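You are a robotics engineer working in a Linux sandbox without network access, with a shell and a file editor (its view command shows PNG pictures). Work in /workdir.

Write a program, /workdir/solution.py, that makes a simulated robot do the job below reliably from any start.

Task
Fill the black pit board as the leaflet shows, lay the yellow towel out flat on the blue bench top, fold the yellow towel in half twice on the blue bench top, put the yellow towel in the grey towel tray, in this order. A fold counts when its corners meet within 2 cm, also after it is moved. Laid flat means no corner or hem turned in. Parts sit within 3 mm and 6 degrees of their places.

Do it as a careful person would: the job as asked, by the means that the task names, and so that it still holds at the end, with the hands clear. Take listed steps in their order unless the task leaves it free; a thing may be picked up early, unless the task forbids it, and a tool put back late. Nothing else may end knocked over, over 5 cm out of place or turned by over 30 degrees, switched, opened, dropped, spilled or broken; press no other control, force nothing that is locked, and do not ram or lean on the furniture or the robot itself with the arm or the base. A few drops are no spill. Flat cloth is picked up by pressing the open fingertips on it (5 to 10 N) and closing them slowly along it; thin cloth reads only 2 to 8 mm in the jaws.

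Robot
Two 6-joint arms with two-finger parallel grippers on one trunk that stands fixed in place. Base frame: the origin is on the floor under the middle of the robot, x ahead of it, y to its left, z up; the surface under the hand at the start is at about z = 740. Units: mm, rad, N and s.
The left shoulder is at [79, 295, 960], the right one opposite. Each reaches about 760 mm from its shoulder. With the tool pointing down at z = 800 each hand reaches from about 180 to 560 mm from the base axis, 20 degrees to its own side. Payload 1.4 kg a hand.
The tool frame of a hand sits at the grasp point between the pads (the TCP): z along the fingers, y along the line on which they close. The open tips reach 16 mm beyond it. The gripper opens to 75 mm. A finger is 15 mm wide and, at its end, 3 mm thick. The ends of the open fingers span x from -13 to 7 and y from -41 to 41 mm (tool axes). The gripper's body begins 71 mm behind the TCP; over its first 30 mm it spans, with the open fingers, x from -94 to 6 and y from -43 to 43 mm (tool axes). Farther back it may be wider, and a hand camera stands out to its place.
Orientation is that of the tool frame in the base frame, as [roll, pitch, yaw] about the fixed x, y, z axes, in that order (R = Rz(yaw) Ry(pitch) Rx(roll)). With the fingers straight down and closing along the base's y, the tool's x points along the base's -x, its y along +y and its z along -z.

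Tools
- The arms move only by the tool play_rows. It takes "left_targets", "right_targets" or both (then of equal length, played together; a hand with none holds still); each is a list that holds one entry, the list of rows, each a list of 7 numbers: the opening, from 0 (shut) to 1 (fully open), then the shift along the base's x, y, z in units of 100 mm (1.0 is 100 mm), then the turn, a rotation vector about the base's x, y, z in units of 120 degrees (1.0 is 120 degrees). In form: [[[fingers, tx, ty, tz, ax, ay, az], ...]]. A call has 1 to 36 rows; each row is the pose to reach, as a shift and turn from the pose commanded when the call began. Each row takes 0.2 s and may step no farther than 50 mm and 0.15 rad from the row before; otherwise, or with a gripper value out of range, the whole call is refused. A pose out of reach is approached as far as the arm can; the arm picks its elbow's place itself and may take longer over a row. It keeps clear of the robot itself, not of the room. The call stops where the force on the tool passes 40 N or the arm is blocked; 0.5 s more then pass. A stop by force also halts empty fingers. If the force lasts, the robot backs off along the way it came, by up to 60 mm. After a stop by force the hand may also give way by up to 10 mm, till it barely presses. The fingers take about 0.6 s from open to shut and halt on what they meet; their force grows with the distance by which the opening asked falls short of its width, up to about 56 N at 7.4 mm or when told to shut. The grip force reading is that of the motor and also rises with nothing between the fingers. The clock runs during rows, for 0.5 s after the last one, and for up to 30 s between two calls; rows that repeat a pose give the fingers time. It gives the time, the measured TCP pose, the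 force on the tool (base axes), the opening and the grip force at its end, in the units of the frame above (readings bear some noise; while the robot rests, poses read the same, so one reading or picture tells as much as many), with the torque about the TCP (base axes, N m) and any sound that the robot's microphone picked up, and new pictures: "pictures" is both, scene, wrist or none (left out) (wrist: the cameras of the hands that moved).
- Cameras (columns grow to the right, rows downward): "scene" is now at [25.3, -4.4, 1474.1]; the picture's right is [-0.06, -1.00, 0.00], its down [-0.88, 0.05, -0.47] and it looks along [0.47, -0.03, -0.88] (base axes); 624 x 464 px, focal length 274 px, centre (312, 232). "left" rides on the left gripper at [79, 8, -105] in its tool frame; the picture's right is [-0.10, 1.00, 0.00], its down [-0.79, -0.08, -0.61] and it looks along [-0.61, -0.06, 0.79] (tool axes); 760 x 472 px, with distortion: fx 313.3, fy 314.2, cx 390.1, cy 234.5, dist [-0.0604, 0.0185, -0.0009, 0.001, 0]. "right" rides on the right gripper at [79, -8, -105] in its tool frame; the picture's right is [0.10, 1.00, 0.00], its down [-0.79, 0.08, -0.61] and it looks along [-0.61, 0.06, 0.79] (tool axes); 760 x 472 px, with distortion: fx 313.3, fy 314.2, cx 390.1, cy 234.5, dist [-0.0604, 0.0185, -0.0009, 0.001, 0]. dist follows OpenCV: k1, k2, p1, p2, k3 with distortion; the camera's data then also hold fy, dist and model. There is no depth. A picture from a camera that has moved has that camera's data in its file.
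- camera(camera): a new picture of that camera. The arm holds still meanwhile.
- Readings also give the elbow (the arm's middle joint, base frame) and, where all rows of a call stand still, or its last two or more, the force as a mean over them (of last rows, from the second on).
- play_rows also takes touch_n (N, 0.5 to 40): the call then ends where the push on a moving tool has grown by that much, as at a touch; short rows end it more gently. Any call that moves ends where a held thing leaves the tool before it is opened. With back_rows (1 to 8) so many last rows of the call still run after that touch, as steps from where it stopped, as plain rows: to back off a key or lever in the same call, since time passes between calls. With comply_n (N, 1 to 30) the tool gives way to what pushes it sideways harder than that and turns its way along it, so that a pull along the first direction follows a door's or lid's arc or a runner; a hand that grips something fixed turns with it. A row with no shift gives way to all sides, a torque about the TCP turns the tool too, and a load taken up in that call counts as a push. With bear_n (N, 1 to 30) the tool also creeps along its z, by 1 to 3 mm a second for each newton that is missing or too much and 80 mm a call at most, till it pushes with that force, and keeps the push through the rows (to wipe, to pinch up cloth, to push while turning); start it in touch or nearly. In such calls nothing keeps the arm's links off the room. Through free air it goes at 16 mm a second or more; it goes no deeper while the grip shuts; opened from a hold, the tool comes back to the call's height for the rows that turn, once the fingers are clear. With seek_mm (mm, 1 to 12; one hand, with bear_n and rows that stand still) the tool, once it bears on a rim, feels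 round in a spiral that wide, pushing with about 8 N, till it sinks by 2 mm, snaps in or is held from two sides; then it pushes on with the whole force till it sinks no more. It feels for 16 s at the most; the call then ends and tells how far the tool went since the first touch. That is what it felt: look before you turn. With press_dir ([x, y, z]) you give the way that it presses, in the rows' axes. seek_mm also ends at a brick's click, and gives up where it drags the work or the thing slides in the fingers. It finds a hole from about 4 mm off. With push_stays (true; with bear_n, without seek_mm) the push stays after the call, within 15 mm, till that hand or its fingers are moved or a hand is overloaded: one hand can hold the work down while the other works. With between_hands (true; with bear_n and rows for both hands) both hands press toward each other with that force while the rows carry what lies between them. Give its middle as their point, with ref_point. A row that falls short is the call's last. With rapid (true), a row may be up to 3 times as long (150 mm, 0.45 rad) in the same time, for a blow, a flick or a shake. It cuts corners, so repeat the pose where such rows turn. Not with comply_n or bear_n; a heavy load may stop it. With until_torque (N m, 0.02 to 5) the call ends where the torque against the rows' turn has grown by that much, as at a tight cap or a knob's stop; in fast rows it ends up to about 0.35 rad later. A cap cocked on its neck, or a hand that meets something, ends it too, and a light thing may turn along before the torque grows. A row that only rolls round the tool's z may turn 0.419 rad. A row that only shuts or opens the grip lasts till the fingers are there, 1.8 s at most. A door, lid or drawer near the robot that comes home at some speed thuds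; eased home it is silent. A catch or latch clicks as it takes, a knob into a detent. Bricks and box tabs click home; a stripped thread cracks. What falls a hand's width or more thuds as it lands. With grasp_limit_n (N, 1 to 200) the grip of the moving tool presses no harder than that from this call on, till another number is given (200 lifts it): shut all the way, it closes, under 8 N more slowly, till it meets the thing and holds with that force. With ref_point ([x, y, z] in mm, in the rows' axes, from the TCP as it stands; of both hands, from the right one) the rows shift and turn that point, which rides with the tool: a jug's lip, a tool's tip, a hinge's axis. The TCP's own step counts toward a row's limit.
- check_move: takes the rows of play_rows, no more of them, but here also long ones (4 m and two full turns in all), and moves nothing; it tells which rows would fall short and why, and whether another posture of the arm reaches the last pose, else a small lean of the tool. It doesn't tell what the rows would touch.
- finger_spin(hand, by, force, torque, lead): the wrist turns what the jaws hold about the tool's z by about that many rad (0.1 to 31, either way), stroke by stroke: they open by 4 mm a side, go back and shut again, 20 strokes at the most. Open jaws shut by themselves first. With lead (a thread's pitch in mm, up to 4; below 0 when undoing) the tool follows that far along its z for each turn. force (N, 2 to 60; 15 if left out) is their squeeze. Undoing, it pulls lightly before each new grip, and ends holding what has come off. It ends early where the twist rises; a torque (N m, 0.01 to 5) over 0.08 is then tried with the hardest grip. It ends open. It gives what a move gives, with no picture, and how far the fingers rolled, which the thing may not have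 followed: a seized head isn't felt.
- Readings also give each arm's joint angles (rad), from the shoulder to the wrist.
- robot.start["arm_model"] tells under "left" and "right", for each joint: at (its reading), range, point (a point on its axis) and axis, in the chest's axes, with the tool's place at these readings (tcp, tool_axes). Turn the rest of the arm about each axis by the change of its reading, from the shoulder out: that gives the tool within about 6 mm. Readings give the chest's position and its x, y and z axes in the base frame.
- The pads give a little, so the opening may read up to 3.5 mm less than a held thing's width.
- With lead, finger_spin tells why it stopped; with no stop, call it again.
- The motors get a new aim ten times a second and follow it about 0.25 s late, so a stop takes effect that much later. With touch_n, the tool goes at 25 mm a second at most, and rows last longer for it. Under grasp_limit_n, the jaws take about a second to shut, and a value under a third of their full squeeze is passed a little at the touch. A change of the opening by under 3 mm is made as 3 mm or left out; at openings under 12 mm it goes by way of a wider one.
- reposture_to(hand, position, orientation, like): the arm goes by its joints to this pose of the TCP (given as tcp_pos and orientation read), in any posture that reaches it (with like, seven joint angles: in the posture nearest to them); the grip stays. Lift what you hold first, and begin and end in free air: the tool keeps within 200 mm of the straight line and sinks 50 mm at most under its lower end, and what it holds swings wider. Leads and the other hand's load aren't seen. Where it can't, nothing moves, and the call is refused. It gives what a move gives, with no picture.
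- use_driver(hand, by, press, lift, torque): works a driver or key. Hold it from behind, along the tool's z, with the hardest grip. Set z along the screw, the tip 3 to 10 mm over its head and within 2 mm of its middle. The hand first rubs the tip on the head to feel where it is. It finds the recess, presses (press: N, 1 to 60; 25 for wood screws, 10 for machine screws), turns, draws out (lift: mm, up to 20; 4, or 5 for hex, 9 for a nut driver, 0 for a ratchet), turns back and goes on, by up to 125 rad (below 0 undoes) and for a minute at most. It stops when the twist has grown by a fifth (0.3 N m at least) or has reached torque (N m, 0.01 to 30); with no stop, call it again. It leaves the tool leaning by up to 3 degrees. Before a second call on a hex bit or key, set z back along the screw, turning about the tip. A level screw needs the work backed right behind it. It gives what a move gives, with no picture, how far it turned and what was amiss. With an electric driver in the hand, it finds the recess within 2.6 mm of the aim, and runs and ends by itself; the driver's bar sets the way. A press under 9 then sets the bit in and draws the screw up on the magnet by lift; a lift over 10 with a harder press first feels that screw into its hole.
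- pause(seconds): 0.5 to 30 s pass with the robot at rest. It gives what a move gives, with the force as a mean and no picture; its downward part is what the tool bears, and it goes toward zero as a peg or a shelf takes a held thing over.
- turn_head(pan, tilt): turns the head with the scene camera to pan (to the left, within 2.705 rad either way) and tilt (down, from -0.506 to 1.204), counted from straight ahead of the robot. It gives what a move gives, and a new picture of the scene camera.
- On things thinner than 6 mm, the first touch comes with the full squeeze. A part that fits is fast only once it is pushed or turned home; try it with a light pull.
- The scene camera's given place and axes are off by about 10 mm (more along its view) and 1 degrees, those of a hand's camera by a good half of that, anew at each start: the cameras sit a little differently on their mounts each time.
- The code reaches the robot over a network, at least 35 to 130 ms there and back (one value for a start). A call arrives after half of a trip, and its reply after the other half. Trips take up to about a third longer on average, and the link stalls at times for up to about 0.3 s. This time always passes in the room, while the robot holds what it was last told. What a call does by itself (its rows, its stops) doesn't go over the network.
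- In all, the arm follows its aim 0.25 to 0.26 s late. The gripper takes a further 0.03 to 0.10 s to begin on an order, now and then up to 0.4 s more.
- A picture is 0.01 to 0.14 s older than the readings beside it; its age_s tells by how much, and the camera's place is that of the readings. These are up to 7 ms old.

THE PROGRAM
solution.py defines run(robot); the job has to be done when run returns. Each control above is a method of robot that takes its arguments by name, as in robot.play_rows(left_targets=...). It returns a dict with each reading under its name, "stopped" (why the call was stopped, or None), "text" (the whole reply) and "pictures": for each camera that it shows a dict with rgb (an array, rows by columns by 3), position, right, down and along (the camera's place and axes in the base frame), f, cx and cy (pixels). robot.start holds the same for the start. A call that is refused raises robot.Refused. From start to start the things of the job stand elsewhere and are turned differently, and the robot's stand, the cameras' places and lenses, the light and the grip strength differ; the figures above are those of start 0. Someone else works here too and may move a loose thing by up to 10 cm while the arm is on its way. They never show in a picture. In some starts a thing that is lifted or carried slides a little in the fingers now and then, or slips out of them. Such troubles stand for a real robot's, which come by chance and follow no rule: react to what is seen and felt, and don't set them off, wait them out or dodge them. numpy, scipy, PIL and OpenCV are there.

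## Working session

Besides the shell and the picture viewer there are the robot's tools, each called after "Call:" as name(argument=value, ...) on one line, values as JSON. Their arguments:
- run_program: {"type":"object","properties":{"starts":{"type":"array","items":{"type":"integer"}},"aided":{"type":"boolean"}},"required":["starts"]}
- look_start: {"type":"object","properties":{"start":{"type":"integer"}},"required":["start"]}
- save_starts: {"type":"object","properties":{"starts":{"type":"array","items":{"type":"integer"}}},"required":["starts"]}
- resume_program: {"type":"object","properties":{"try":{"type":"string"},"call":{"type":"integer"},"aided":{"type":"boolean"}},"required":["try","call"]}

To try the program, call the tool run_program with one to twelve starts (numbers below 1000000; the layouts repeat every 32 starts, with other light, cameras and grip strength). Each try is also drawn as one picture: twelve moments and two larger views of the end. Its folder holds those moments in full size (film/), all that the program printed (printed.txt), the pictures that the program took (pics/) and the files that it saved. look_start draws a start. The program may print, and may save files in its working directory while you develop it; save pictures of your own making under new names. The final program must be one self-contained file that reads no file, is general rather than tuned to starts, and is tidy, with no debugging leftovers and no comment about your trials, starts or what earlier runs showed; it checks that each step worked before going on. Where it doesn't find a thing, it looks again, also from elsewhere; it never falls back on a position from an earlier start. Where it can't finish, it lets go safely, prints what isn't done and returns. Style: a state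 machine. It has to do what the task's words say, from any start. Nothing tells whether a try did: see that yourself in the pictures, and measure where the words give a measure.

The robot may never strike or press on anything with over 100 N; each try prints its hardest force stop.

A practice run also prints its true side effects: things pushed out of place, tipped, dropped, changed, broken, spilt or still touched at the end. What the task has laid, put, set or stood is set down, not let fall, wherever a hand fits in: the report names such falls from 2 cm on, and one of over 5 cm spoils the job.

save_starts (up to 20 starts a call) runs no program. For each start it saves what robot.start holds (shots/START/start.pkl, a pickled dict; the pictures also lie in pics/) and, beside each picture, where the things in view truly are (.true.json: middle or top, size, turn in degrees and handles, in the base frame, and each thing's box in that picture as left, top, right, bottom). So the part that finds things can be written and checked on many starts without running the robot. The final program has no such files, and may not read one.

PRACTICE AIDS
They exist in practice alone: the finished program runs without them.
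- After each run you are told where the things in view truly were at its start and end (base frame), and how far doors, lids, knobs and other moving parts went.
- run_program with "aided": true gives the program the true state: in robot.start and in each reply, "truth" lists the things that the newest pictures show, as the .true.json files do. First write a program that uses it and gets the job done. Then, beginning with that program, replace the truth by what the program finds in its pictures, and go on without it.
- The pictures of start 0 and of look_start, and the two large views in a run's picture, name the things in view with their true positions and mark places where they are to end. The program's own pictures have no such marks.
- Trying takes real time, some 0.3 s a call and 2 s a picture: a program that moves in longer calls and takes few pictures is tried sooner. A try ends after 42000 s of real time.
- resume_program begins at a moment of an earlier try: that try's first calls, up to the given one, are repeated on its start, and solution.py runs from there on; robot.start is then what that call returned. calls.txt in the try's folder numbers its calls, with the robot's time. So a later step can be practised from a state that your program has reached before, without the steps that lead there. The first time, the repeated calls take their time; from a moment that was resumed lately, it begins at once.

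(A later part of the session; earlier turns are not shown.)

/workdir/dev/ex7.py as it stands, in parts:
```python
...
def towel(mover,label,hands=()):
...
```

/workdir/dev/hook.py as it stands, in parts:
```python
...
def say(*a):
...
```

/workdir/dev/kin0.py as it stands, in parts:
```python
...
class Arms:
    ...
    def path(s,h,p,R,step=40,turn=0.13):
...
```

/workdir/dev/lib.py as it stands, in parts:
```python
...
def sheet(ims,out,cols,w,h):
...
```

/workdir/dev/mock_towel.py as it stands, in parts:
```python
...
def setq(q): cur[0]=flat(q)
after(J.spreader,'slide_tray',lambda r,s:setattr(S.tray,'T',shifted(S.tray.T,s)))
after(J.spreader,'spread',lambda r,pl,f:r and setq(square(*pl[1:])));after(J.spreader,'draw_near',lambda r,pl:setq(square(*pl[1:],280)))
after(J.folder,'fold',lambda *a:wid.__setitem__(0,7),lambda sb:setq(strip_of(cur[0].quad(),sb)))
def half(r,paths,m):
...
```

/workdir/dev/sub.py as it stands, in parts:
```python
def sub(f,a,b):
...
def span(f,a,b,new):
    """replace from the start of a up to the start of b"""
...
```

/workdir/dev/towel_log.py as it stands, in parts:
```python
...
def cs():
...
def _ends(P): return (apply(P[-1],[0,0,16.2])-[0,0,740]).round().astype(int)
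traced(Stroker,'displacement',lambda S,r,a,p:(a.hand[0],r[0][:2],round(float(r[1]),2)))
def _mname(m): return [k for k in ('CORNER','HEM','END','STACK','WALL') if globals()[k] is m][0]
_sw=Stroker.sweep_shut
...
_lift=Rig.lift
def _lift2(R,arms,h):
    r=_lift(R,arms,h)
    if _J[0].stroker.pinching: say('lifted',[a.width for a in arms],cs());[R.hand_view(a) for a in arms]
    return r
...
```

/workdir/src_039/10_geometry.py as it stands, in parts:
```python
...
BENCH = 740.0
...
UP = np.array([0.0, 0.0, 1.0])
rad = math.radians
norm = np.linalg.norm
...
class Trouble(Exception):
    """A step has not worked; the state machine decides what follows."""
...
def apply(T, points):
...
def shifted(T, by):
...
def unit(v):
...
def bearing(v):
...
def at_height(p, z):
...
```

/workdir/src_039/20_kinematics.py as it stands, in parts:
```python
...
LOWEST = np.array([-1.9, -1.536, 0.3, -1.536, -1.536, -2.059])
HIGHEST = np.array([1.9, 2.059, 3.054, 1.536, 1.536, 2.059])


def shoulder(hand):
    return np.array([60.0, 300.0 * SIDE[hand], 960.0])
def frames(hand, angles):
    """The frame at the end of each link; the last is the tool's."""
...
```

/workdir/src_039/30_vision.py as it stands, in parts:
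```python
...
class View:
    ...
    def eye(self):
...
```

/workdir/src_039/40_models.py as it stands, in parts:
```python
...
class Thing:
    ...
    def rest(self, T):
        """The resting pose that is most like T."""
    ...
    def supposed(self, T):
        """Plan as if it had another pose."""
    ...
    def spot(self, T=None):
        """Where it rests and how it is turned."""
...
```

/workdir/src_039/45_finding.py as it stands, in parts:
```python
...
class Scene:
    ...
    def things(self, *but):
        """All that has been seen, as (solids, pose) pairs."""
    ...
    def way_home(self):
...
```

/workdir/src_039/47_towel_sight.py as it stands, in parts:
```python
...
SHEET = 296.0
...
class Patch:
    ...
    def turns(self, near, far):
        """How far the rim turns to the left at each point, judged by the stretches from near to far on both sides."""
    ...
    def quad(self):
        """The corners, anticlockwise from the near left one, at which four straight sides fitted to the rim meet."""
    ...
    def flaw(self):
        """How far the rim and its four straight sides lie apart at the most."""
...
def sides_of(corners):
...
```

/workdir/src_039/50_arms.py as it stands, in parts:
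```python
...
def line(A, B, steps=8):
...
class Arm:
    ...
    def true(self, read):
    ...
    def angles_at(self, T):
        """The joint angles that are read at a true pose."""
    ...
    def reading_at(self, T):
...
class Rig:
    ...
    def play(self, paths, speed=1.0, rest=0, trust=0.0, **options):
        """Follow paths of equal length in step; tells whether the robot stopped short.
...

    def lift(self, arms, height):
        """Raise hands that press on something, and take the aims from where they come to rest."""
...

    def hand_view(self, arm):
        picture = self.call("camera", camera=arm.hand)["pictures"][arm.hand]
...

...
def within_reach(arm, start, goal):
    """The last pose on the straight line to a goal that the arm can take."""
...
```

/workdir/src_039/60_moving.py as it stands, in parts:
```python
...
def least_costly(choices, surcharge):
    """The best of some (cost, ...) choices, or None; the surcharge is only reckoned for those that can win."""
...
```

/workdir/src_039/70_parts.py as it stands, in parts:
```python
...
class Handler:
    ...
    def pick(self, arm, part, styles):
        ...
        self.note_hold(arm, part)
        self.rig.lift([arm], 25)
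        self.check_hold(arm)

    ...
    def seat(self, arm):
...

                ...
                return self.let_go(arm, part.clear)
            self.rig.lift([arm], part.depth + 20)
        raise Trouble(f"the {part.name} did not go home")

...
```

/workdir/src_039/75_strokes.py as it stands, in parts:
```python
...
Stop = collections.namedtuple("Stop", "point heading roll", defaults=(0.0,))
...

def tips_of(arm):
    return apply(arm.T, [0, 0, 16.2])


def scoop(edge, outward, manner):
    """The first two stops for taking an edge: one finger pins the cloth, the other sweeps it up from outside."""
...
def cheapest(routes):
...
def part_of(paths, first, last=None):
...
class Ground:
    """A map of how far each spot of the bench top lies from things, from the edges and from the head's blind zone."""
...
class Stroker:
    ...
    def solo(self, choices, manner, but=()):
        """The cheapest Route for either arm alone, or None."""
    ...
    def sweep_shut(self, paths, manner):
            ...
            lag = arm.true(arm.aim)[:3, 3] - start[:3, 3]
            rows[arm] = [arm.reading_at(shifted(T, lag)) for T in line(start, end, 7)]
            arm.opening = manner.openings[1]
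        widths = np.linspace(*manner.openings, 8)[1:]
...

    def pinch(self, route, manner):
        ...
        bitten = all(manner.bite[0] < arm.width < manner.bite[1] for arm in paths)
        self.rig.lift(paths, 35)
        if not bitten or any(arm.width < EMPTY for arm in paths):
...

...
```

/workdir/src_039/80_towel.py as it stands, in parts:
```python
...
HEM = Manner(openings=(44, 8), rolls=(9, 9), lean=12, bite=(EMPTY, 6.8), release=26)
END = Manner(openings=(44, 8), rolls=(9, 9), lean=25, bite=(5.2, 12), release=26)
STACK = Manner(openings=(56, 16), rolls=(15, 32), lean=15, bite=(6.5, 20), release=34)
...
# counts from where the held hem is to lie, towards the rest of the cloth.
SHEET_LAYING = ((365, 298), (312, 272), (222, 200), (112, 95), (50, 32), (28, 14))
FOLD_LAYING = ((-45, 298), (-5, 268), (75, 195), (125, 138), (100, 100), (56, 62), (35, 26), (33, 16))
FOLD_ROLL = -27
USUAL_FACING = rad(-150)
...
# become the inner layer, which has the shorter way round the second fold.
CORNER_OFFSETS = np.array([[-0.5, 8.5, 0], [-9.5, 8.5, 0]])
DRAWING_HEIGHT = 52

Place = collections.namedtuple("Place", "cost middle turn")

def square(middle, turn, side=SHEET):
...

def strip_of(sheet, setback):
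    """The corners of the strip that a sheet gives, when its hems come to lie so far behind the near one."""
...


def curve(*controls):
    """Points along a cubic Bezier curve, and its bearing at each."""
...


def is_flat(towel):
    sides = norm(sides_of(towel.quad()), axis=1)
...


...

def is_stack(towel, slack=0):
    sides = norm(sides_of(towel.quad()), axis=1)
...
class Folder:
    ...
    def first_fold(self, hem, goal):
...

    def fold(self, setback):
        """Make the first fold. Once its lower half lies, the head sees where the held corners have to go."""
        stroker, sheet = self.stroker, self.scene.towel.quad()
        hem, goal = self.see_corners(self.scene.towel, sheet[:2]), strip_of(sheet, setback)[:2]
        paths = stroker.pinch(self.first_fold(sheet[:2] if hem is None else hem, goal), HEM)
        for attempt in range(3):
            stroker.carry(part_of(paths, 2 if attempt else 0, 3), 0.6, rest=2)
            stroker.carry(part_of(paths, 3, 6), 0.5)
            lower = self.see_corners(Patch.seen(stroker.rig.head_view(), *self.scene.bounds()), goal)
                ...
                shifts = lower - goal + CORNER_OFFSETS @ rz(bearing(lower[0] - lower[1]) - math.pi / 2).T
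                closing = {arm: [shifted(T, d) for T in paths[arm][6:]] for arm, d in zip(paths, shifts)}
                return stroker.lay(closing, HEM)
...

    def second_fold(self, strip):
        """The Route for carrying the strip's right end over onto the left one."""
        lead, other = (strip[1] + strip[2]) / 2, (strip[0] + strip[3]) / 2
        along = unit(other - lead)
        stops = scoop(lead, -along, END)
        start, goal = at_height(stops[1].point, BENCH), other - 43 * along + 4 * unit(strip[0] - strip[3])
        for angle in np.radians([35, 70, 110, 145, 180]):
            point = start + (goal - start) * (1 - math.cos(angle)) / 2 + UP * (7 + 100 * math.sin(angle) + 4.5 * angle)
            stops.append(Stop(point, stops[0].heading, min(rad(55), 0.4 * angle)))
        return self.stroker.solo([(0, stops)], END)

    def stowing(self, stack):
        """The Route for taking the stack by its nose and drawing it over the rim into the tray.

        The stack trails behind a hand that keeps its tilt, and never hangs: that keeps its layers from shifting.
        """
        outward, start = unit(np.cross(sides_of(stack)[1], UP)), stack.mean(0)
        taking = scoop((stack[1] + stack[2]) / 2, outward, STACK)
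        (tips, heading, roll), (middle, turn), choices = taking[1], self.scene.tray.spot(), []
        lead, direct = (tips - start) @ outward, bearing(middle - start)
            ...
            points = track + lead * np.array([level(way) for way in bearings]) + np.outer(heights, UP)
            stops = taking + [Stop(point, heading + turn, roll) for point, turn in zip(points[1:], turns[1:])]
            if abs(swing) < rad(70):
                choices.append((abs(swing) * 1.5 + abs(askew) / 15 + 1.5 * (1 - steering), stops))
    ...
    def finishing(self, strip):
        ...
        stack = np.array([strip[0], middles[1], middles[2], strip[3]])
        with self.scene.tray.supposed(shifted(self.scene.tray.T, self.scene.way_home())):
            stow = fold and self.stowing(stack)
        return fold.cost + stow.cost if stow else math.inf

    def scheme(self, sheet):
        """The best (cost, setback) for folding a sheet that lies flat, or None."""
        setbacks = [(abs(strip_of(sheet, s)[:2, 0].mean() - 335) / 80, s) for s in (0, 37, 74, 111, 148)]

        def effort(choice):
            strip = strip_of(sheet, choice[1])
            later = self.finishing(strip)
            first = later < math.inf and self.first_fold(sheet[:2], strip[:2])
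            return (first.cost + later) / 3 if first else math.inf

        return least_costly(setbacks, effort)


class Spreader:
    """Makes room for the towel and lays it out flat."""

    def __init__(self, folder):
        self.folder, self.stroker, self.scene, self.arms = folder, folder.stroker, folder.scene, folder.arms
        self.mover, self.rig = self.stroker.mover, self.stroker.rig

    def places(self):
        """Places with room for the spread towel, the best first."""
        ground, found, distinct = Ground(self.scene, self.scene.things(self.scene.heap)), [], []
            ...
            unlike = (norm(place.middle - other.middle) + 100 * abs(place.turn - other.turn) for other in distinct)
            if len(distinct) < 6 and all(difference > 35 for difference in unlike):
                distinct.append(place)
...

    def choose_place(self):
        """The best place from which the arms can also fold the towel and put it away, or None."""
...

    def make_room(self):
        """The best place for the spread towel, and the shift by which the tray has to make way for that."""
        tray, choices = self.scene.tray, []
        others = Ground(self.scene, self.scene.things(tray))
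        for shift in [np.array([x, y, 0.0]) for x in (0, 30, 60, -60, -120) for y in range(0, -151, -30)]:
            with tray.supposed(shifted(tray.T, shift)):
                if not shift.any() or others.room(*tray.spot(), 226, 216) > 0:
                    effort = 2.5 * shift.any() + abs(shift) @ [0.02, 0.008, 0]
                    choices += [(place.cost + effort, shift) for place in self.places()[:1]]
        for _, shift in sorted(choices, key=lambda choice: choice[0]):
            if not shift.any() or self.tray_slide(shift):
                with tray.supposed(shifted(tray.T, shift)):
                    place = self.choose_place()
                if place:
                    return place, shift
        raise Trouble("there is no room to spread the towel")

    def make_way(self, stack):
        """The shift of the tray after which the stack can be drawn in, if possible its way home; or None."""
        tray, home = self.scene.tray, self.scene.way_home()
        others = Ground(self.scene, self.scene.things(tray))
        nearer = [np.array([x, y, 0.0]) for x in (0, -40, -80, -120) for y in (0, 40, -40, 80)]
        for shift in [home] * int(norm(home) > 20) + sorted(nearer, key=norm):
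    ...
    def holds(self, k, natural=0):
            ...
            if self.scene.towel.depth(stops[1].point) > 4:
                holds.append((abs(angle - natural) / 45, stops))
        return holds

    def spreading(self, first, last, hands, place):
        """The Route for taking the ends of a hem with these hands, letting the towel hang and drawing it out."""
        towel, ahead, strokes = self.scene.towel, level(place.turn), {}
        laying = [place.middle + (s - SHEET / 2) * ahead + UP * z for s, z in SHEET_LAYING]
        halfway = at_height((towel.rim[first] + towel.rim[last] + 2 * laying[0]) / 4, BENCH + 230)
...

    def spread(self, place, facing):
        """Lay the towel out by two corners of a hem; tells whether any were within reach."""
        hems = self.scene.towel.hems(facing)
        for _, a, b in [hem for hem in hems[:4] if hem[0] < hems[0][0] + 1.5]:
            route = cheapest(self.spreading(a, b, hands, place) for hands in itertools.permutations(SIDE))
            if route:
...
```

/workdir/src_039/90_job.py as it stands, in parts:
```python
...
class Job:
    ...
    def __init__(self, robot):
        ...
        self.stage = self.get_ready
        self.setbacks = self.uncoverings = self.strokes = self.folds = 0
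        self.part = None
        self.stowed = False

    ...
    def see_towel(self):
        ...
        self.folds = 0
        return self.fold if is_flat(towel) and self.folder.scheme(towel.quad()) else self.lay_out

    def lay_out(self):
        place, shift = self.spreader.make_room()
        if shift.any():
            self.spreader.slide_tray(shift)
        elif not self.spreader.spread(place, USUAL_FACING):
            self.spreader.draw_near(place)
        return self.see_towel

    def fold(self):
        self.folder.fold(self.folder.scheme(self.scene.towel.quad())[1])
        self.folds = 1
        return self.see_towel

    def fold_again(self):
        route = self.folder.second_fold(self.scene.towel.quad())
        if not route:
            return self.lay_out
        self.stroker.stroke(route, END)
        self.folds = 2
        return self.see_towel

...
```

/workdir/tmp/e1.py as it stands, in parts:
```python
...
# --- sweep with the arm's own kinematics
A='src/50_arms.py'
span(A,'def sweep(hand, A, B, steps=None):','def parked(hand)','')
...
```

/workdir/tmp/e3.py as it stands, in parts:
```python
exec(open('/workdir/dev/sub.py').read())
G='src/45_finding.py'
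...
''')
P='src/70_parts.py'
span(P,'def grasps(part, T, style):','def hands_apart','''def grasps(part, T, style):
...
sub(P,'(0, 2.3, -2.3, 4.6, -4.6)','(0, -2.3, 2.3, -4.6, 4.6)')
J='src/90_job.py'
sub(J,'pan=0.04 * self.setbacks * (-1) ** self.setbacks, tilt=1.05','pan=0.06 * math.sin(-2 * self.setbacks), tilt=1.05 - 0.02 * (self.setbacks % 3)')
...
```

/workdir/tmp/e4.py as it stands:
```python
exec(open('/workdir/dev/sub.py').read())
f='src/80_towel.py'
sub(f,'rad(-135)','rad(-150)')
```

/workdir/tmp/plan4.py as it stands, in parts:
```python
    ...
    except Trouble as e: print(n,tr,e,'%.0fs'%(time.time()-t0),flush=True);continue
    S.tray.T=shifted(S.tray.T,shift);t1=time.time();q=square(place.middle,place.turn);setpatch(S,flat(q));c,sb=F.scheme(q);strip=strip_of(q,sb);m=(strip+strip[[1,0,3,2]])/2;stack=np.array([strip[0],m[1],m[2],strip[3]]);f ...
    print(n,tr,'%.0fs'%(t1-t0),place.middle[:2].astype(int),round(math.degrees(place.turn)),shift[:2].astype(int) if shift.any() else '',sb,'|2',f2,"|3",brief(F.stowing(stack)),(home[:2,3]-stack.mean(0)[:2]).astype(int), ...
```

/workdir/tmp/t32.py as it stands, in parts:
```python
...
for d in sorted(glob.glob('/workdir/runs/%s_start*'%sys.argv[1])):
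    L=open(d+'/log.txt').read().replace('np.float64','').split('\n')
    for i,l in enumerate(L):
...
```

```bash
cd /workdir; cat > tmp/e40.py <<'E'
exec(open('/workdir/dev/sub.py').read())
sub('src/20_kinematics.py','''HIGHEST = np.array([1.9, 2.059, 3.054, 1.536, 1.536, 2.059])
''','''HIGHEST = np.array([1.9, 2.059, 3.054, 1.536, 1.536, 2.059])
STIFFNESS = np.array([80e3, 80e3, 80e3, 10e3, 10e3, 10e3])  # N mm per rad
FINGERTIPS = np.array([0, 0, 16.2])
''')
open('/workdir/src/20_kinematics.py','a').write('''

def give_of(hand, angles):
    """How far the fingertips give way for each newton that pushes them upwards."""
    tips = [apply(frames(hand, angles + d)[-1], FINGERTIPS) for d in np.eye(7, 6) * 1e-4]
    levers = (np.array(tips[:6]) - tips[6]) / 1e-4
    return levers[:, 2] / STIFFNESS @ levers
''')
span('src/50_arms.py','    def lift(self, arms, height):','    def hand_view','''    def lift(self, shifts):
        """Raise hands that press on something, and take the aims from where they come to rest."""
        starts = {arm: arm.true(arm.aim) for arm in shifts}
        self.play({arm: [within_reach(arm, T, shifted(T, shifts[arm]))] for arm, T in starts.items()}, 0.4)
        for arm in shifts:
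            arm.aim = arm.read

''')
sub('src/70_parts.py','self.rig.lift([arm], 25)','self.rig.lift({arm: UP * 25})')
sub('src/70_parts.py','self.rig.lift([arm], part.depth + 20)','self.rig.lift({arm: UP * (part.depth + 20)})')
f='src/75_strokes.py'
sub(f,'''def tips_of(arm):
    return apply(arm.T, [0, 0, 16.2])
''','''def skid(arm, T):
    """How far the fingertips slide outwards when they bear on the bench, because the joints are soft."""
    return 3.0 * give_of(arm.hand, arm.angles_at(T)) * [1, 1, 0]
''')
sub(f,'''            rows[arm] = [arm.reading_at(shifted(T, lag)) for T in line(start, end, 7)]
''','''            shifts = lag - np.outer([0.4, 0.8, 1, 1, 1, 1, 1], skid(arm, start))
            rows[arm] = [arm.reading_at(shifted(T, shift)) for T, shift in zip(line(start, end, 7), shifts)]
''')
sub(f,'self.rig.lift(paths, 35)','self.rig.lift({arm: UP * 35 + skid(arm, path[0]) for arm, path in paths.items()})')
f='src/80_towel.py'
sub(f,'bite=(5.2, 12)','bite=(3.2, 12)')
span(f,'SHEET_LAYING =','FOLD_ROLL','''DRAWING_OUT = ((365, 298), (312, 272), (222, 200), (112, 95), (50, 32), (28, 14))
REVERSING = ((-5, 298), (12, 268), (72, 252), (125, 203), (190, 115), (240, 50), (255, 18))
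FOLD_LAYING = ((-45, 298), (-28, 268), (30, 252), (82, 202), (125, 138), (100, 100), (56, 62), (35, 26), (33, 16))
''')
sub(f,'[[-0.5, 8.5, 0], [-9.5, 8.5, 0]]','[[1.5, 6.5, 0], [-11.5, 6.5, 0]]')
sub(f,'DRAWING_HEIGHT = 52\n','DRAWING_HEIGHT = 52\nDRAWING_ROLLS = (32, 16, 0, 0, 0, 0, 0, 0)\n')
span(f,'def strip_of','def curve','''def strip_of(sheet, setback, sidestep):
    """The corners of the strip that a sheet gives, when its hems come to lie so far behind and beside the near one."""
    left = unit(sheet[0] - sheet[1])
    ahead = np.cross(left, UP)
    hems = (sheet[0] + sheet[1]) / 2 + setback * ahead + sidestep * left
    return hems + SHEET / 2 * np.array([left, -left, ahead - left, ahead + left])


''')
span(f,'def is_flat','def is_stack','''def is_flat(towel, slack=0):
    sides = norm(sides_of(towel.quad()), axis=1)
    return towel.area > SHEET * (SHEET - 5 - slack) and towel.flaw() < 12 and abs(sides - SHEET).max() < 10 + slack


def is_strip(towel):
    sides = norm(sides_of(towel.quad()), axis=1) - np.array([1, 0.5, 1, 0.5]) * SHEET
    return 0.48 < towel.area / SHEET**2 < 0.54 and towel.flaw() < 18 and abs(sides).max() < 16


''')
sub(f,'''    def fold(self, setback):
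''','''    def fold(self, strip):
''')
sub(f,'strip_of(sheet, setback)[:2]\n','strip[:2]\n')
sub(f,'part_of(paths, 3, 6)','part_of(paths, 3, 7)')
sub(f,'paths[arm][6:]','paths[arm][7:]')
span(f,'    def second_fold','    def stowing','''    def second_fold(self, strip):
        """The Route for carrying the strip's right end over onto the left one, after drawing it aside if need be."""
        lead, other = (strip[1] + strip[2]) / 2, (strip[0] + strip[3]) / 2
        along, choices = unit(other - lead), []
        taking = scoop(lead, -along, END)
        start, goal = at_height(taking[1].point, BENCH), other - 42 * along + 2 * unit(strip[0] - strip[3])
        for roll, draw in ((55, 0), (45, 0), (35, 0), (45, 50), (35, 50), (35, 100), (35, 150)):
            stops = [Stop(start - draw * along + UP * 22, taking[0].heading, taking[1].roll)] * (draw > 0)
            for angle in np.radians([35, 70, 110, 145, 180]):
                point = start + (goal - start) * (1 - math.cos(angle)) / 2 - draw * along
                height = 7 + 100 * math.sin(angle) + 4.5 * angle
                stops.append(Stop(point + UP * height, taking[0].heading, min(rad(roll), 0.4 * angle)))
            choices.append(((55 - roll) / 5 + draw / 15, taking + stops))
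        return self.stroker.solo(choices, END)

''')
sub(f,'''        The stack trails behind a hand that keeps its tilt, and never hangs: that keeps its layers from shifting.
''','''        The stack trails and never hangs, and the upright hand leaves its upper layers slack: so they do not shift.
''')
sub(f,'(tips, heading, roll), (middle','(tips, heading, _), (middle')
sub(f,'''            stops = taking + [Stop(point, heading + turn, roll) for point, turn in zip(points[1:], turns[1:])]
''','''            stops = taking + list(map(Stop, points[1:], heading + turns[1:], -np.radians(DRAWING_ROLLS)))
''')
span(f,'    def scheme','class Spreader','''    def scheme(self, sheet):
        """The best (cost, strip) for folding a sheet that lies flat, or None."""
        ground, choices = Ground(self.scene, self.scene.things(self.scene.heap)), []
        for setback, sidestep in itertools.product(range(0, 149, 30), range(-120, 121, 40)):
            strip = strip_of(sheet, setback, sidestep)
            room = ground.room(strip.mean(0), bearing(strip[0] - strip[1]), SHEET, SHEET / 2)
            remoteness = abs(strip[:2, 0].mean() - 335)
            if remoteness < 65 and (room > 20 or not sidestep):
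                choices.append((remoteness / 50 + abs(sidestep) / 120, strip))

        def effort(choice):
            later = self.finishing(choice[1])
            first = later < math.inf and self.first_fold(sheet[:2], choice[1][:2])
            return (first.cost + later) / 3 if first else math.inf

        return least_costly(choices, effort)


''')
sub(f,'holds.append((abs(angle - natural) / 45, stops))','holds.append((abs(angle - natural) / 22, stops))')
sub(f,'''    def spreading(self, first, last, hands, place):
        """The Route for taking the ends of a hem with these hands, letting the towel hang and drawing it out."""''','''    def spreading(self, first, last, hands, laying, place):
        """The Route for taking the ends of a hem with these hands, letting the towel hang and laying it down."""''')
sub(f,'for s, z in SHEET_LAYING]','for s, z in laying]')
sub(f,'def spread(self, place, facing):','def spread(self, laying, place):')
sub(f,'self.scene.towel.hems(facing)','self.scene.towel.hems(USUAL_FACING)')
sub(f,'self.spreading(a, b, hands, place)','self.spreading(a, b, hands, laying, place)')
f='src/90_job.py'
sub(f,'self.uncoverings = self.strokes = self.folds = 0','self.uncoverings = self.strokes = self.drawings = self.folds = 0')
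sub(f,'''        return self.fold if is_flat(towel) and self.folder.scheme(towel.quad()) else self.lay_out
''','''        flat = is_flat(towel, slack=7 * (self.drawings > 1))
        return self.fold if flat and self.folder.scheme(towel.quad()) else self.lay_out
''')
span(f,'    def lay_out','    def fold_again','''    def lay_out(self):
        """Draw the towel out towards the robot. Where that leaves the held hem tucked in, change ends first."""
        place, shift = self.spreader.make_room()
        if shift.any():
            self.spreader.slide_tray(shift)
            return self.see_towel
        tucked = self.drawings > (self.scene.towel.area > 0.955 * SHEET**2)
        if self.spreader.spread(REVERSING if tucked else DRAWING_OUT, place):
            self.drawings = 0 if tucked else self.drawings + 1
        else:
            self.spreader.draw_near(place)
            self.drawings = 0
        return self.see_towel

    def fold(self):
        self.folder.fold(self.folder.scheme(self.scene.towel.quad())[1])
        self.folds, self.drawings = 1, 0
        return self.see_towel

''')
sub('dev/towel_log.py','def _mname','def tips_of(a): return apply(a.T,FINGERTIPS)\ndef _mname')
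sub('dev/towel_log.py','''def _lift2(R,arms,h):
    r=_lift(R,arms,h)''','''def _lift2(R,arms):
    r=_lift(R,arms)''')
sub('dev/towel_log.py',"say('lifted',[a.width for a in arms],cs())","say('lifted',[(a.width,_ends([a.T]).tolist()) for a in arms],cs())")
sub('dev/mock_towel.py',"lambda r,pl,f:r and","lambda r,f,pl:r and")
sub('dev/mock_towel.py',"lambda sb:setq(strip_of(cur[0].quad(),sb))","lambda st:setq(st)")
E
python tmp/e40.py; grep -n "tips_of\|16\.2" src/*.py | cut -c1-150; sed -i 's/c,sb=F.scheme(q);strip=strip_of(q,sb)/c,strip=F.scheme(q);sb=strip[:2,:2].mean(0).astype(int)/' tmp/plan4.py; (python tmp/plan4.py 0 2 4 6 7 9 10 11 16 17 > tmp/p1.txt 2>&1 &  python tmp/plan4.py 1 3 5 13 20 22 25 26 27 29 > tmp/p2.txt 2>&1; wait); cat tmp/p1.txt tmp/p2.txt
```

```text
src/20_kinematics.py:8:FINGERTIPS = np.array([0, 0, 16.2])
src/70_parts.py:16:    lowest = apply(T, [[x, y * width / 2, 16.2] for x in (-5.5, 6.5) for y in (-1, 1)])[:, 2].min()
src/75_strokes.py:26:    return pose(point, turn) @ pose([-6.5 * np.clip(lean / rad(15), -0.85, 1), 0, -16.2])
0 (479, -251, -13) 12s [435 -60] -10 [   0 -120] [325   0] |2 2.1 l(-10,42,9)(-10,42,-55) |3 0.7 r(-10,15,15)(-13,15,0) [  67 -310]
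2 (550, -452, -24) 4s [ 415 -210] 0 [  0 -90] [ 327 -210] |2 0.6 r(0,35,9)(0,35,-55) |3 1.6 r(0,25,15)(-24,25,0) [ 149 -316]
4 (545, -379, -18) 5s [455 -40] -10  [338 -19] |2 2.7 l(-10,42,9)(-10,42,-55) |3 0.9 r(-10,15,15)(-18,15,0) [ 120 -419]
6 (523, -279, 5) 2s [435  30] 0  [317  30] |2 0.9 l(0,35,9)(0,35,-55) |3 0.4 r(0,15,15)(5,15,0) [ 132 -383]
7 (501, -254, 31) 9s [435 -50] -10 [   0 -150] [318 -29] |2 3.2 l(-10,42,9)(-10,42,-55) |3 0.3 r(-10,15,15)(31,15,0) [  96 -284]
9 (640, -280, 0) 14s [435  20] 0  [347  60] |2 0.5 l(0,35,9)(0,35,-55) |3 1.5 r(0,35,15)(0,35,0) [ 219 -414]
10 (533, -473, -3) 18s [ 435 -130] 0  [ 317 -170] |2 1.9 r(0,42,9)(0,42,-55) |3 0.9 r(0,25,15)(-3,25,0) [ 142 -377]
11 (545, -379, 17) 12s [415 -90] 10  [ 357 -100] |2 2.7 r(10,42,9)(10,42,-55) |3 0.2 r(10,15,15)(17,15,0) [ 127 -364]
16 (629, -397, 18) 5s [ 465 -110] 0  [ 347 -150] |2 2.6 r(0,42,9)(0,42,-55) |3 1.8 r(0,35,15)(18,35,0) [ 208 -321]
17 (505, -389, -11) 4s [ 435 -160] 0 [  0 -90] [ 347 -160] |2 2.5 r(0,42,9)(0,42,-55) |3 0.7 r(0,15,15)(-11,15,0) [  84 -303]
1 (567, -243, 1) 2s [465  40] 0  [317  40] |2 0.6 l(0,35,9)(0,35,-55) |3 1.0 r(0,25,15)(1,25,0) [ 176 -357]
3 (554, -218, 31) 17s [435  30] 0 [  0 -90] [317  30] |2 0.9 l(0,35,9)(0,35,-55) |3 0.4 r(0,25,15)(31,25,0) [ 163 -322]
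5 (558, -325, 3) 4s [465 -40] 0  [317  40] |2 0.6 l(0,35,9)(0,35,-55) |3 0.6 r(0,15,15)(3,15,0) [ 167 -439]
13 (600, -480, 0) 2s [ 435 -190] 0  [ 347 -190] |2 1.2 r(0,35,9)(0,35,-55) |3 1.5 r(0,35,15)(0,35,0) [ 179 -364]
20 (705, -289, 0) 20s [475  10] 0  [327  50] |2 0.5 l(0,35,9)(0,35,-55) |3 4.8 r(0,42,15)(0,42,0) [ 304 -413]
22 (471, -247, -7) 6s [415 -30] 0 [  0 -90] [327 -30] |2 13.7 r(0,35,9)(0,35,-35) |3 0.5 r(0,15,15)(-7,15,0) [  70 -291]
25 (518, -211, 7) 10s [415 -20] 10 [   0 -120] [328 -35] |2 7.8 r(10,42,9)(10,42,-45) |3 0.5 r(10,15,15)(7,15,0) [ 129 -261]
26 (439, -480, 7) 1s [ 405 -290] 0 [   0 -120] [ 347 -290] |2 0.1 r(0,25,9)(0,25,-55) |3 0.1 r(0,15,15)(7,15,0) [  18 -264]
27 (584, -95, 4) 5s [435 210] 0  [317 210] |2 0.0 l(0,25,9)(0,25,-55) |3 2.9 r(0,35,15)(4,35,0) [ 193 -379]
29 (560, -480, 0) 6s [ 435 -180] 0  [ 347 -180] |2 1.7 r(0,42,9)(0,42,-55) |3 0.9 r(0,25,15)(0,25,0) [ 139 -374]
```

```bash
cd /workdir; cat > tmp/e41.py <<'E'
exec(open('/workdir/dev/sub.py').read())
f='src/80_towel.py'
sub(f,'return fold.cost + stow.cost if stow else math.inf','return 3 * fold.cost + stow.cost if stow else math.inf')
sub(f,'''        with self.scene.tray.supposed(shifted(self.scene.tray.T, self.scene.way_home())):
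            stow = fold and self.stowing(stack)''','''        with self.scene.tray.supposed(shifted(self.scene.tray.T, self.scene.way_home())):
            stow = fold and self.stowing(stack)''')
span(f,'    def choose_place','    def make_way','''    def make_room(self):
        """The best place for the spread towel, and the shift by which the tray has to make way for that."""
        tray, choices, rated = self.scene.tray, [], []
        others = Ground(self.scene, self.scene.things(tray))
        for shift in [np.array([x, y, 0.0]) for x in (0, 30, 60, -60, -120) for y in range(0, -181, -30)]:
            with tray.supposed(shifted(tray.T, shift)):
                if not shift.any() or others.room(*tray.spot(), 226, 216) > 0:
                    effort = 2.5 * shift.any() + abs(shift) @ [0.02, 0.008, 0]
                    choices += [(place.cost + effort, place, shift) for place in self.places(2 if shift.any() else 6)]
        for cost, place, shift in sorted(choices, key=lambda choice: choice[0]):
            if len(rated) < 10 and all(cost < total for total, *_ in rated) and (not shift.any() or self.tray_slide(shift)):
                with tray.supposed(shifted(tray.T, shift)):
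                    scheme = self.folder.scheme(square(place.middle, place.turn))
                rated += [(cost + scheme[0] / 2, place, shift)] if scheme else []
        if not rated:
            raise Trouble("there is no room to spread the towel")
        return cheapest(rated)[1:]

    def is_free(self, place):
        return Ground(self.scene, self.scene.things(self.scene.heap)).room(place.middle, place.turn, SHEET, SHEET) > 8

''')
sub(f,'''    def places(self):
        """Places with room for the spread towel, the best first."""''','''    def places(self, count):
        """Some places with room for the spread towel, the best first."""''')
sub(f,'len(distinct) < 6 and','len(distinct) < count and')
f='src/90_job.py'
sub(f,'self.part = None\n        self.stowed','self.part = self.place = None\n        self.stowed')
sub(f,'''        place, shift = self.spreader.make_room()
        if shift.any():
            self.spreader.slide_tray(shift)
            return self.see_towel
''','''        if not self.place or not self.spreader.is_free(self.place):
            self.place, shift = self.spreader.make_room()
            if shift.any():
                self.spreader.slide_tray(shift)
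                return self.see_towel
''')
sub(f,'DRAWING_OUT, place)','DRAWING_OUT, self.place)')
sub(f,'draw_near(place)','draw_near(self.place)')
E
python tmp/e41.py;  (python tmp/plan4.py 0 2 4 6 7 9 10 11 16 17 8 12 14 15 18 19 > tmp/p1.txt 2>&1 &  python tmp/plan4.py 1 3 5 13 20 22 25 26 27 29 21 23 24 28 30 31 > tmp/p2.txt 2>&1; wait); cat tmp/p1.txt tmp/p2.txt | cut -c1-130
```

```text
0 (479, -251, -13) 38s [435 -60] -10 [   0 -120] [325   0] |2 2.1 l(-10,42,9)(-10,42,-55) |3 0.7 r(-10,15,15)(-13,15,0) [  67 -310
2 (550, -452, -24) 11s [ 415 -210] 0 [  0 -90] [ 327 -210] |2 0.6 r(0,35,9)(0,35,-55) |3 1.6 r(0,25,15)(-24,25,0) [ 149 -316]
4 (545, -379, -18) 8s [435 -60] 0  [317  60] |2 0.5 l(0,35,9)(0,35,-55) |3 0.9 r(0,15,15)(-18,15,0) [ 154 -513]
6 (523, -279, 5) 3s [435  30] 0  [317  70] |2 0.2 l(0,25,9)(0,25,-55) |3 0.3 r(0,15,15)(5,15,0) [ 132 -423]
7 (501, -254, 31) 32s [435 -50] -10 [   0 -150] [318 -29] |2 3.2 l(-10,42,9)(-10,42,-55) |3 0.3 r(-10,15,15)(31,15,0) [  96 -284]
9 (640, -280, 0) 18s [435  20] 0  [317 100] |2 0.0 l(0,25,9)(0,25,-55) |3 1.6 r(0,35,15)(0,35,0) [ 249 -454]
10 (533, -473, -3) 20s [415 -60] 10  [ 342 -154] |2 0.8 r(10,35,9)(10,35,-55) |3 0.8 r(10,25,15)(-3,25,0) [ 130 -404]
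11 (545, -379, 17) 13s [415 -90] 10  [ 357 -100] |2 2.7 r(10,42,9)(10,42,-55) |3 0.2 r(10,15,15)(17,15,0) [ 127 -364]
16 (629, -397, 18) 6s [ 485 -130] 10  [ 339 -155] |2 0.8 r(10,35,9)(10,35,-55) |3 1.8 r(10,35,15)(18,35,0) [ 229 -327]
17 (505, -389, -11) 25s [ 435 -160] 0 [   0 -120] [ 317 -200] |2 0.7 r(0,35,9)(0,35,-55) |3 0.9 r(0,15,15)(-11,15,0) [ 114 -263]
8 (555, -339, 19) 33s [435 -60] 10  [348 -75] |2 4.1 r(10,42,9)(10,42,-45) |3 0.4 r(10,15,15)(19,15,0) [ 146 -349]
12 (581, -256, 18) 23s [435 -10] 0 [  0 -60] [317  70] |2 0.2 l(0,25,9)(0,25,-55) |3 0.5 r(0,25,15)(18,25,0) [ 190 -400]
14 (602, -335, -2) 38s [ 435 -100] 0 [  0 -90] [ 317 -220] |2 0.5 r(0,35,9)(0,35,-55) |3 2.1 r(0,35,15)(-2,35,0) [ 211 -189]
15 (545, -389, 18) 15s [435 -40] -10  [318 -19] |2 2.3 l(-10,42,9)(-10,42,-55) |3 0.2 r(-10,15,15)(18,15,0) [ 140 -429]
18 (571, -403, -20) 14s [435 -70] 0  [317  50] |2 0.5 l(0,35,9)(0,35,-55) |3 1.3 r(0,25,15)(-20,25,0) [ 180 -527]
19 (526, -254, 5) 22s [405   0] 0 [  0 -60] [317   0] |2 3.2 l(0,35,9)(0,35,-55) |3 0.5 r(0,15,15)(5,15,0) [ 135 -328]
1 (567, -243, 1) 2s [465  40] 0  [317  80] |2 0.0 l(0,25,9)(0,25,-55) |3 0.9 r(0,25,15)(1,25,0) [ 176 -397]
3 (554, -218, 31) 34s [435  30] 0 [  0 -90] [317  70] |2 0.2 l(0,25,9)(0,25,-55) |3 0.5 r(0,25,15)(31,25,0) [ 163 -362]
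5 (558, -325, 3) 4s [465 -40] 0  [317  80] |2 0.0 l(0,25,9)(0,25,-55) |3 0.5 r(0,15,15)(3,15,0) [ 167 -479]
13 (600, -480, 0) 4s [ 435 -190] 0  [ 317 -190] |2 1.0 r(0,35,9)(0,35,-55) |3 1.6 r(0,35,15)(0,35,0) [ 209 -364]
20 (705, -289, 0) 21s [475  10] 0  [327  50] |2 0.5 l(0,35,9)(0,35,-55) |3 4.8 r(0,42,15)(0,42,0) [ 304 -413]
22 (471, -247, -7) 24s [435 -40] 10 [   0 -120] [348 -55] |2 5.9 r(10,42,9)(10,42,-35) |3 0.5 r(10,15,15)(-7,15,0) [  62 -277]
25 (518, -211, 7) 29s [415 -70] 0 [   0 -180] [327 -70] |2 6.3 r(0,42,9)(0,42,-35) |3 1.5 r(0,15,15)(7,15,0) [ 117 -215]
26 (439, -480, 7) 2s [ 405 -290] 0 [   0 -120] [ 347 -290] |2 0.1 r(0,25,9)(0,25,-55) |3 0.1 r(0,15,15)(7,15,0) [  18 -264]
27 (584, -95, 4) 5s [435 210] 0  [317 210] |2 0.0 l(0,25,9)(0,25,-55) |3 2.9 r(0,35,15)(4,35,0) [ 193 -379]
29 (560, -480, 0) 15s [ 435 -180] 0  [ 347 -180] |2 1.7 r(0,42,9)(0,42,-55) |3 0.9 r(0,25,15)(0,25,0) [ 139 -374]
21 (470, -273, 5) 24s [425  10] 0  [277  90] |2 0.3 l(0,15,9)(0,15,-55) |3 0.3 r(0,15,15)(5,15,0) [ 119 -437]
23 (592, -311, -30) 30s [435  10] 0  [287  50] |2 0.2 l(0,25,9)(0,25,-55) |3 2.0 r(0,25,15)(-30,25,0) [ 231 -435]
24 (570, -149, -17) 4s [435 180] 0  [317 180] |2 0.0 l(0,25,9)(0,25,-55) |3 2.1 r(0,35,15)(-17,35,0) [ 179 -403]
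28 (539, -477, 15) 5s [ 425 -190] 10  [ 338 -205] |2 0.3 r(10,25,9)(10,25,-55) |3 0.5 r(10,25,15)(15,25,0) [ 140 -357]
30 (539, -184, 14) 1s [405 120] 0  [347 120] |2 0.0 l(0,25,9)(0,25,-55) |3 0.4 r(0,25,15)(14,25,0) [ 118 -378]
31 (550, -401, -5) 9s [ 435 -100] 0  [317  20] |2 1.4 l(0,35,9)(0,35,-55) |3 0.8 r(0,15,15)(-5,15,0) [ 159 -495]
```

```bash
cd /workdir; sed 's/np.float64//g; s/, /,/g; s/array//g' runs/039_start411/log.txt | awk '/>lay_out/{exit} {print}' | grep -vE 'displacement|lifted|letgo|sight_seat|lower|carry' | cut -c12-190 | head -50; echo; sed 's/np.float64//g; s/, /,/g; s/array//g' runs/039_start397/log.txt | awk '/>lay_out/{exit} {print}' | awk '/pressure tester/{f=1} f' | cut -c12-150 | grep -E 'lower|PRINT|pick|hand_over|seat |locate|put_aside' | head -40
```

```text
#7 get_ready 
#29 calib right [19.2,5.2,3.3,3.7,3.8] [6.9 0.2 4. ] [562.1 478.6 740. ] ['valve tool']
#42 calib left [2.5,1.5,1.0,2.0,1.3,4.0] [ 7.9 -3.4 -1.8] [562.1 478.6 740. ] ['valve tool']
#45 locate ('red wheel nut',(([381.,326.,749.]),(1.0)),[382.0,325.0,750.0])
#52 pick l w35.1 hold [-0.4 -0.  24.2] tilt -9.7
#71 seat ('red wheel nut',(([ 0.4, 0.9,10. ]),0,[562.0,479.0,763.0],2.0),(0.98),[('red',(0.96))])
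#73 locate ('red wheel nut',(([561.,336.,749.]),(1.0)),[561.0,338.0,750.0])
#80 pick l w35.1 hold [ 3.8  0.  24.1] tilt -20.3
#96 seat ('red wheel nut',(([-0.5,-0.1,10. ]),0,[562.0,479.0,763.0],2.0),(0.98),[('red',(1.0)),('red',(1.0))])
#98 locate ('blue wheel nut',(([290.,587.,750.]),(1.0)),[291.0,585.0,750.0])
#106 pick l w35.2 hold [ 9.9  0.  21.1] tilt -40.3
#120 seat ('blue wheel nut',(([-0.4,-0.9,10. ]),0,[562.0,479.0,763.0],2.0),(0.95),[('red',None),('red',None),('blu',(0.86))])
#122 locate ('blue wheel nut',(([304.,468.,752.]),(1.0)),[308.0,467.0,750.0])
#125 pick TROUBLE the arm met something
#125 seat_part TROUBLE the arm met something
#125 PRINT Setback: the arm met something. 
#128 recover 
#130 locate ('blue wheel nut',(([307.,469.,750.]),(1.0)),[308.0,467.0,750.0])
#137 pick l w35.3 hold [ 9.1 -0.  22.2] tilt -39.9
#161 seat ('blue wheel nut',(([-0.5, 0.1,10. ]),0,[562.0,479.0,763.0],2.0),(0.86),[('red',None),('red',None),('blu',(0.86)),('blu',(0.64))])
#163 locate ('socket',(([296.,317.,763.]),(1.0)),[301.0,317.0,761.0])
#170 pick l w31.5 hold [11.6 -0.  44.5] tilt -20.2
#184 at_home ('blue wheel nut',(0.59))
#184 seat ('socket',(([-0.3,-0. ,21. ]),0,[562.0,479.0,763.0],2.0),(0.94),[('red',None),('red',None),('blu',(0.59)),('blu',(0.61)),('soc',(1.0))])
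#191 locate ('valve tool',(([387.,158.,747.]),(0.0)),[389.0,154.0,746.0])
#199 shut CORNER [('l',[418,112],'-53/15/9','-53/15/0','miss',[1,-1,0],[3,-6,-6],4.3)] was [[432,246,3],[375,91,2],[610,39,3],[546,240,4]]
#207 uncover_part 
#209 locate ('valve tool',(([385.,164.,747.]),(-0.0)),[386.0,163.0,746.0])
#217 shut CORNER [('l',[430,164],'30/15/-9','30/15/0','miss',[1,0,2],[6,0,-2],6.4)] was [[437,248,3],[410,58,3],[610,39,3],[546,240,4]]
#225 uncover_part 
#227 locate ('valve tool',(([384.,161.,747.]),(-0.0)),[386.0,163.0,746.0])
#235 shut CORNER [('l',[425,130],'6/25/-9','6/25/0','miss',[3,-2,1],[8,-1,-6],3.1)] was [[480,235,3],[410,63,3],[610,35,3],[546,243,4]]
#243 uncover_part 
#245 locate ('valve tool',(([384.,163.,747.]),(-0.0)),[386.0,163.0,746.0])
#253 shut CORNER [('l',[428,144],'11/25/-9','11/25/0','miss',[3,-2,1],[8,0,-5],3.3)] was [[450,231,3],[423,72,3],[610,34,3],[546,244,4]]
#261 uncover_part 
#263 locate ('valve tool',(([384.,161.,747.]),(-0.0)),[386.0,163.0,746.0])
#271 shut CORNER [('l',[434,129],'20/15/-9','20/15/0','miss',[1,-1,0],[5,0,-5],3.2)] was [[453,226,3],[425,73,3],[610,34,3],[546,244,5]]
#279 uncover_part 
#281 locate ('valve tool',(([384.,161.,747.]),(-0.0)),[386.0,163.0,746.0])
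#288 pick r w12.0 hold [-10.2   0.   20.9] tilt 59.8
#303 hand_over l w11.9 hold [-17.8  -0.   56.2] tilt 19.8
#336 seat ('valve tool',(([ 0.5, 0. ,46. ]),0,[562.0,479.0,763.0],2.0),(0.89),[('red',(1.0)),('red',None),('blu',None),('blu',(1.0)),('soc',(1.0)),('val',(0.83))])
#338 locate ('paint marker',(([ 297.,-144., 748.]),(0.0)),[299.0,-143.0,747.0])
#345 pick r w13.6 hold [-26.1  -0.   22.5] tilt 69.9
#359 hand_over l w13.8 hold [22.7 -0.  76.8] tilt -20.0
#373 at_home ('blue wheel nut',(0.56))
#373 seat ('paint marker',(([ 1.5, 1.3,63. ]),0,[562.0,479.0,763.0],2.0),(0.9),[('red',None),('red',None),('blu',(0.67)),('blu',(0.56)),('soc',(1.0)),('val',(0.65)),('pai',(1.0))]
#375 locate ('pressure tester',(([377.,-39.,747.]),(0.0)),[372.0,-40.0,747.0])
#383 pick r w11.0 hold [-24.9   0.   24.9] tilt 69.9

#296 locate ('pressure tester',(([ 395.,-399., 747.]),(-0.0)),[390.0,-395.0,747.0])
#303 pick r w11.2 hold [26.7  0.   8.1] tilt -99.9
#317 hand_over l w12.2 hold [22.8 -0.  72.1] tilt -20.3
#319 sight_seat (True,'l w12.2 hold [22.8 -0.  72.1] tilt -20.3',([42.2,43.3,82.4]))
#321 sight_seat (True,'l w12.2 hold [22.8 -0.  72.1] tilt -20.3',([34.6,40.6,63.7]))
#323 sight_seat (True,'l w12.2 hold [22.8 -0.  72.1] tilt -20.3',([38.4,39.2,53.6]))
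#325 sight_seat (True,'l w12.2 hold [22.8 -0.  72.1] tilt -20.3',([37.7,40.1,50.5]))
#327 sight_seat (True,'l w12.2 hold [22.8 -0.  72.1] tilt -20.3',([39.2,42.3,51.6]))
#329 sight_seat (True,'l w12.2 hold [22.8 -0.  72.1] tilt -20.3',([37.4,43.2,54.3]))
#331 lower ((35.1),([-3.9, 1.9, 5.6]))
#334 sight_seat (True,'l w12.2 hold [20.3 -0.  73. ] tilt -18.0',([38.5,43.2,85.6]))
#336 sight_seat (True,'l w12.2 hold [20.3 -0.  73. ] tilt -18.0',([37.4,43.5,62.9]))
#338 sight_seat (True,'l w12.2 hold [20.3 -0.  73. ] tilt -18.0',([39.3,41.3,51.5]))
#340 sight_seat (True,'l w12.2 hold [20.3 -0.  73. ] tilt -18.0',([38.3,41.8,50.8]))
#343 lower ((14.8),([-2.7, 1.4, 5.6]))
#346 sight_seat (True,'l w12.2 hold [25.3 -0.  71.1] tilt -22.6',([33.7,43.3,86.3]))
#348 sight_seat (True,'l w12.2 hold [25.3 -0.  71.1] tilt -22.6',([38.9,40.6,60.7]))
#350 sight_seat (True,'l w12.2 hold [25.3 -0.  71.1] tilt -22.6',([37.1,42.1,58.3]))
#352 lower ((35.7),([-2.2, 1.4, 6.2]))
#355 sight_seat (True,'l w12.2 hold [17.7 -0.  73.9] tilt -15.7',([37.2,45.3,91.6]))
#357 sight_seat (True,'l w12.2 hold [17.7 -0.  73.9] tilt -15.7',([37.2,45.1,61.2]))
#359 sight_seat (True,'l w12.2 hold [17.7 -0.  73.9] tilt -15.7',([39.7,41. ,52.7]))
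#361 sight_seat (True,'l w12.2 hold [17.7 -0.  73.9] tilt -15.7',([36.9,41.8,54.2]))
#363 sight_seat (True,'l w12.2 hold [17.7 -0.  73.9] tilt -15.7',([38.3,41.1,49.4]))
#366 lower ((16.1),([-4.7, 2.2, 3.8]))
#369 sight_seat (True,'l w12.2 hold [27.8 -0.  70. ] tilt -24.9',([37.2,44.7,83.3]))
#371 sight_seat (True,'l w12.2 hold [27.8 -0.  70. ] tilt -24.9',([38. ,42.7,58.8]))
#373 lower ((34.6),([-0.3, 0.7, 6. ]))
#374 seat TROUBLE the pressure tester did not go home
#374 PRINT Setback: the pressure tester did not go home. 
#379 lower ((4.5),([-0.2,-0.7, 2.3]))
#382 put_aside 
#387 locate ('pressure tester',(([346., 95.,747.]),(0.0)),[347.0,81.0,748.0])
#395 pick r w11.1 hold [-24.3  -0.   24.1] tilt 69.6
#409 hand_over l w17.4 hold [22.6  0.  73.4] tilt -20.3
#411 sight_seat (True,'l w17.4 hold [22.6  0.  73.4] tilt -20.3',([39.8,43. ,83.3]))
#413 sight_seat (True,'l w17.4 hold [22.6  0.  73.4] tilt -20.3',([37.5,40.7,61.2]))
#415 sight_seat (True,'l w17.4 hold [22.6  0.  73.4] tilt -20.3',([36. ,41.4,57.1]))
#417 sight_seat (True,'l w17.4 hold [22.6  0.  73.4] tilt -20.3',([38.9,40.7,51.2]))
#419 sight_seat (True,'l w17.4 hold [22.6  0.  73.4] tilt -20.3',([38. ,40.7,51.8]))
```

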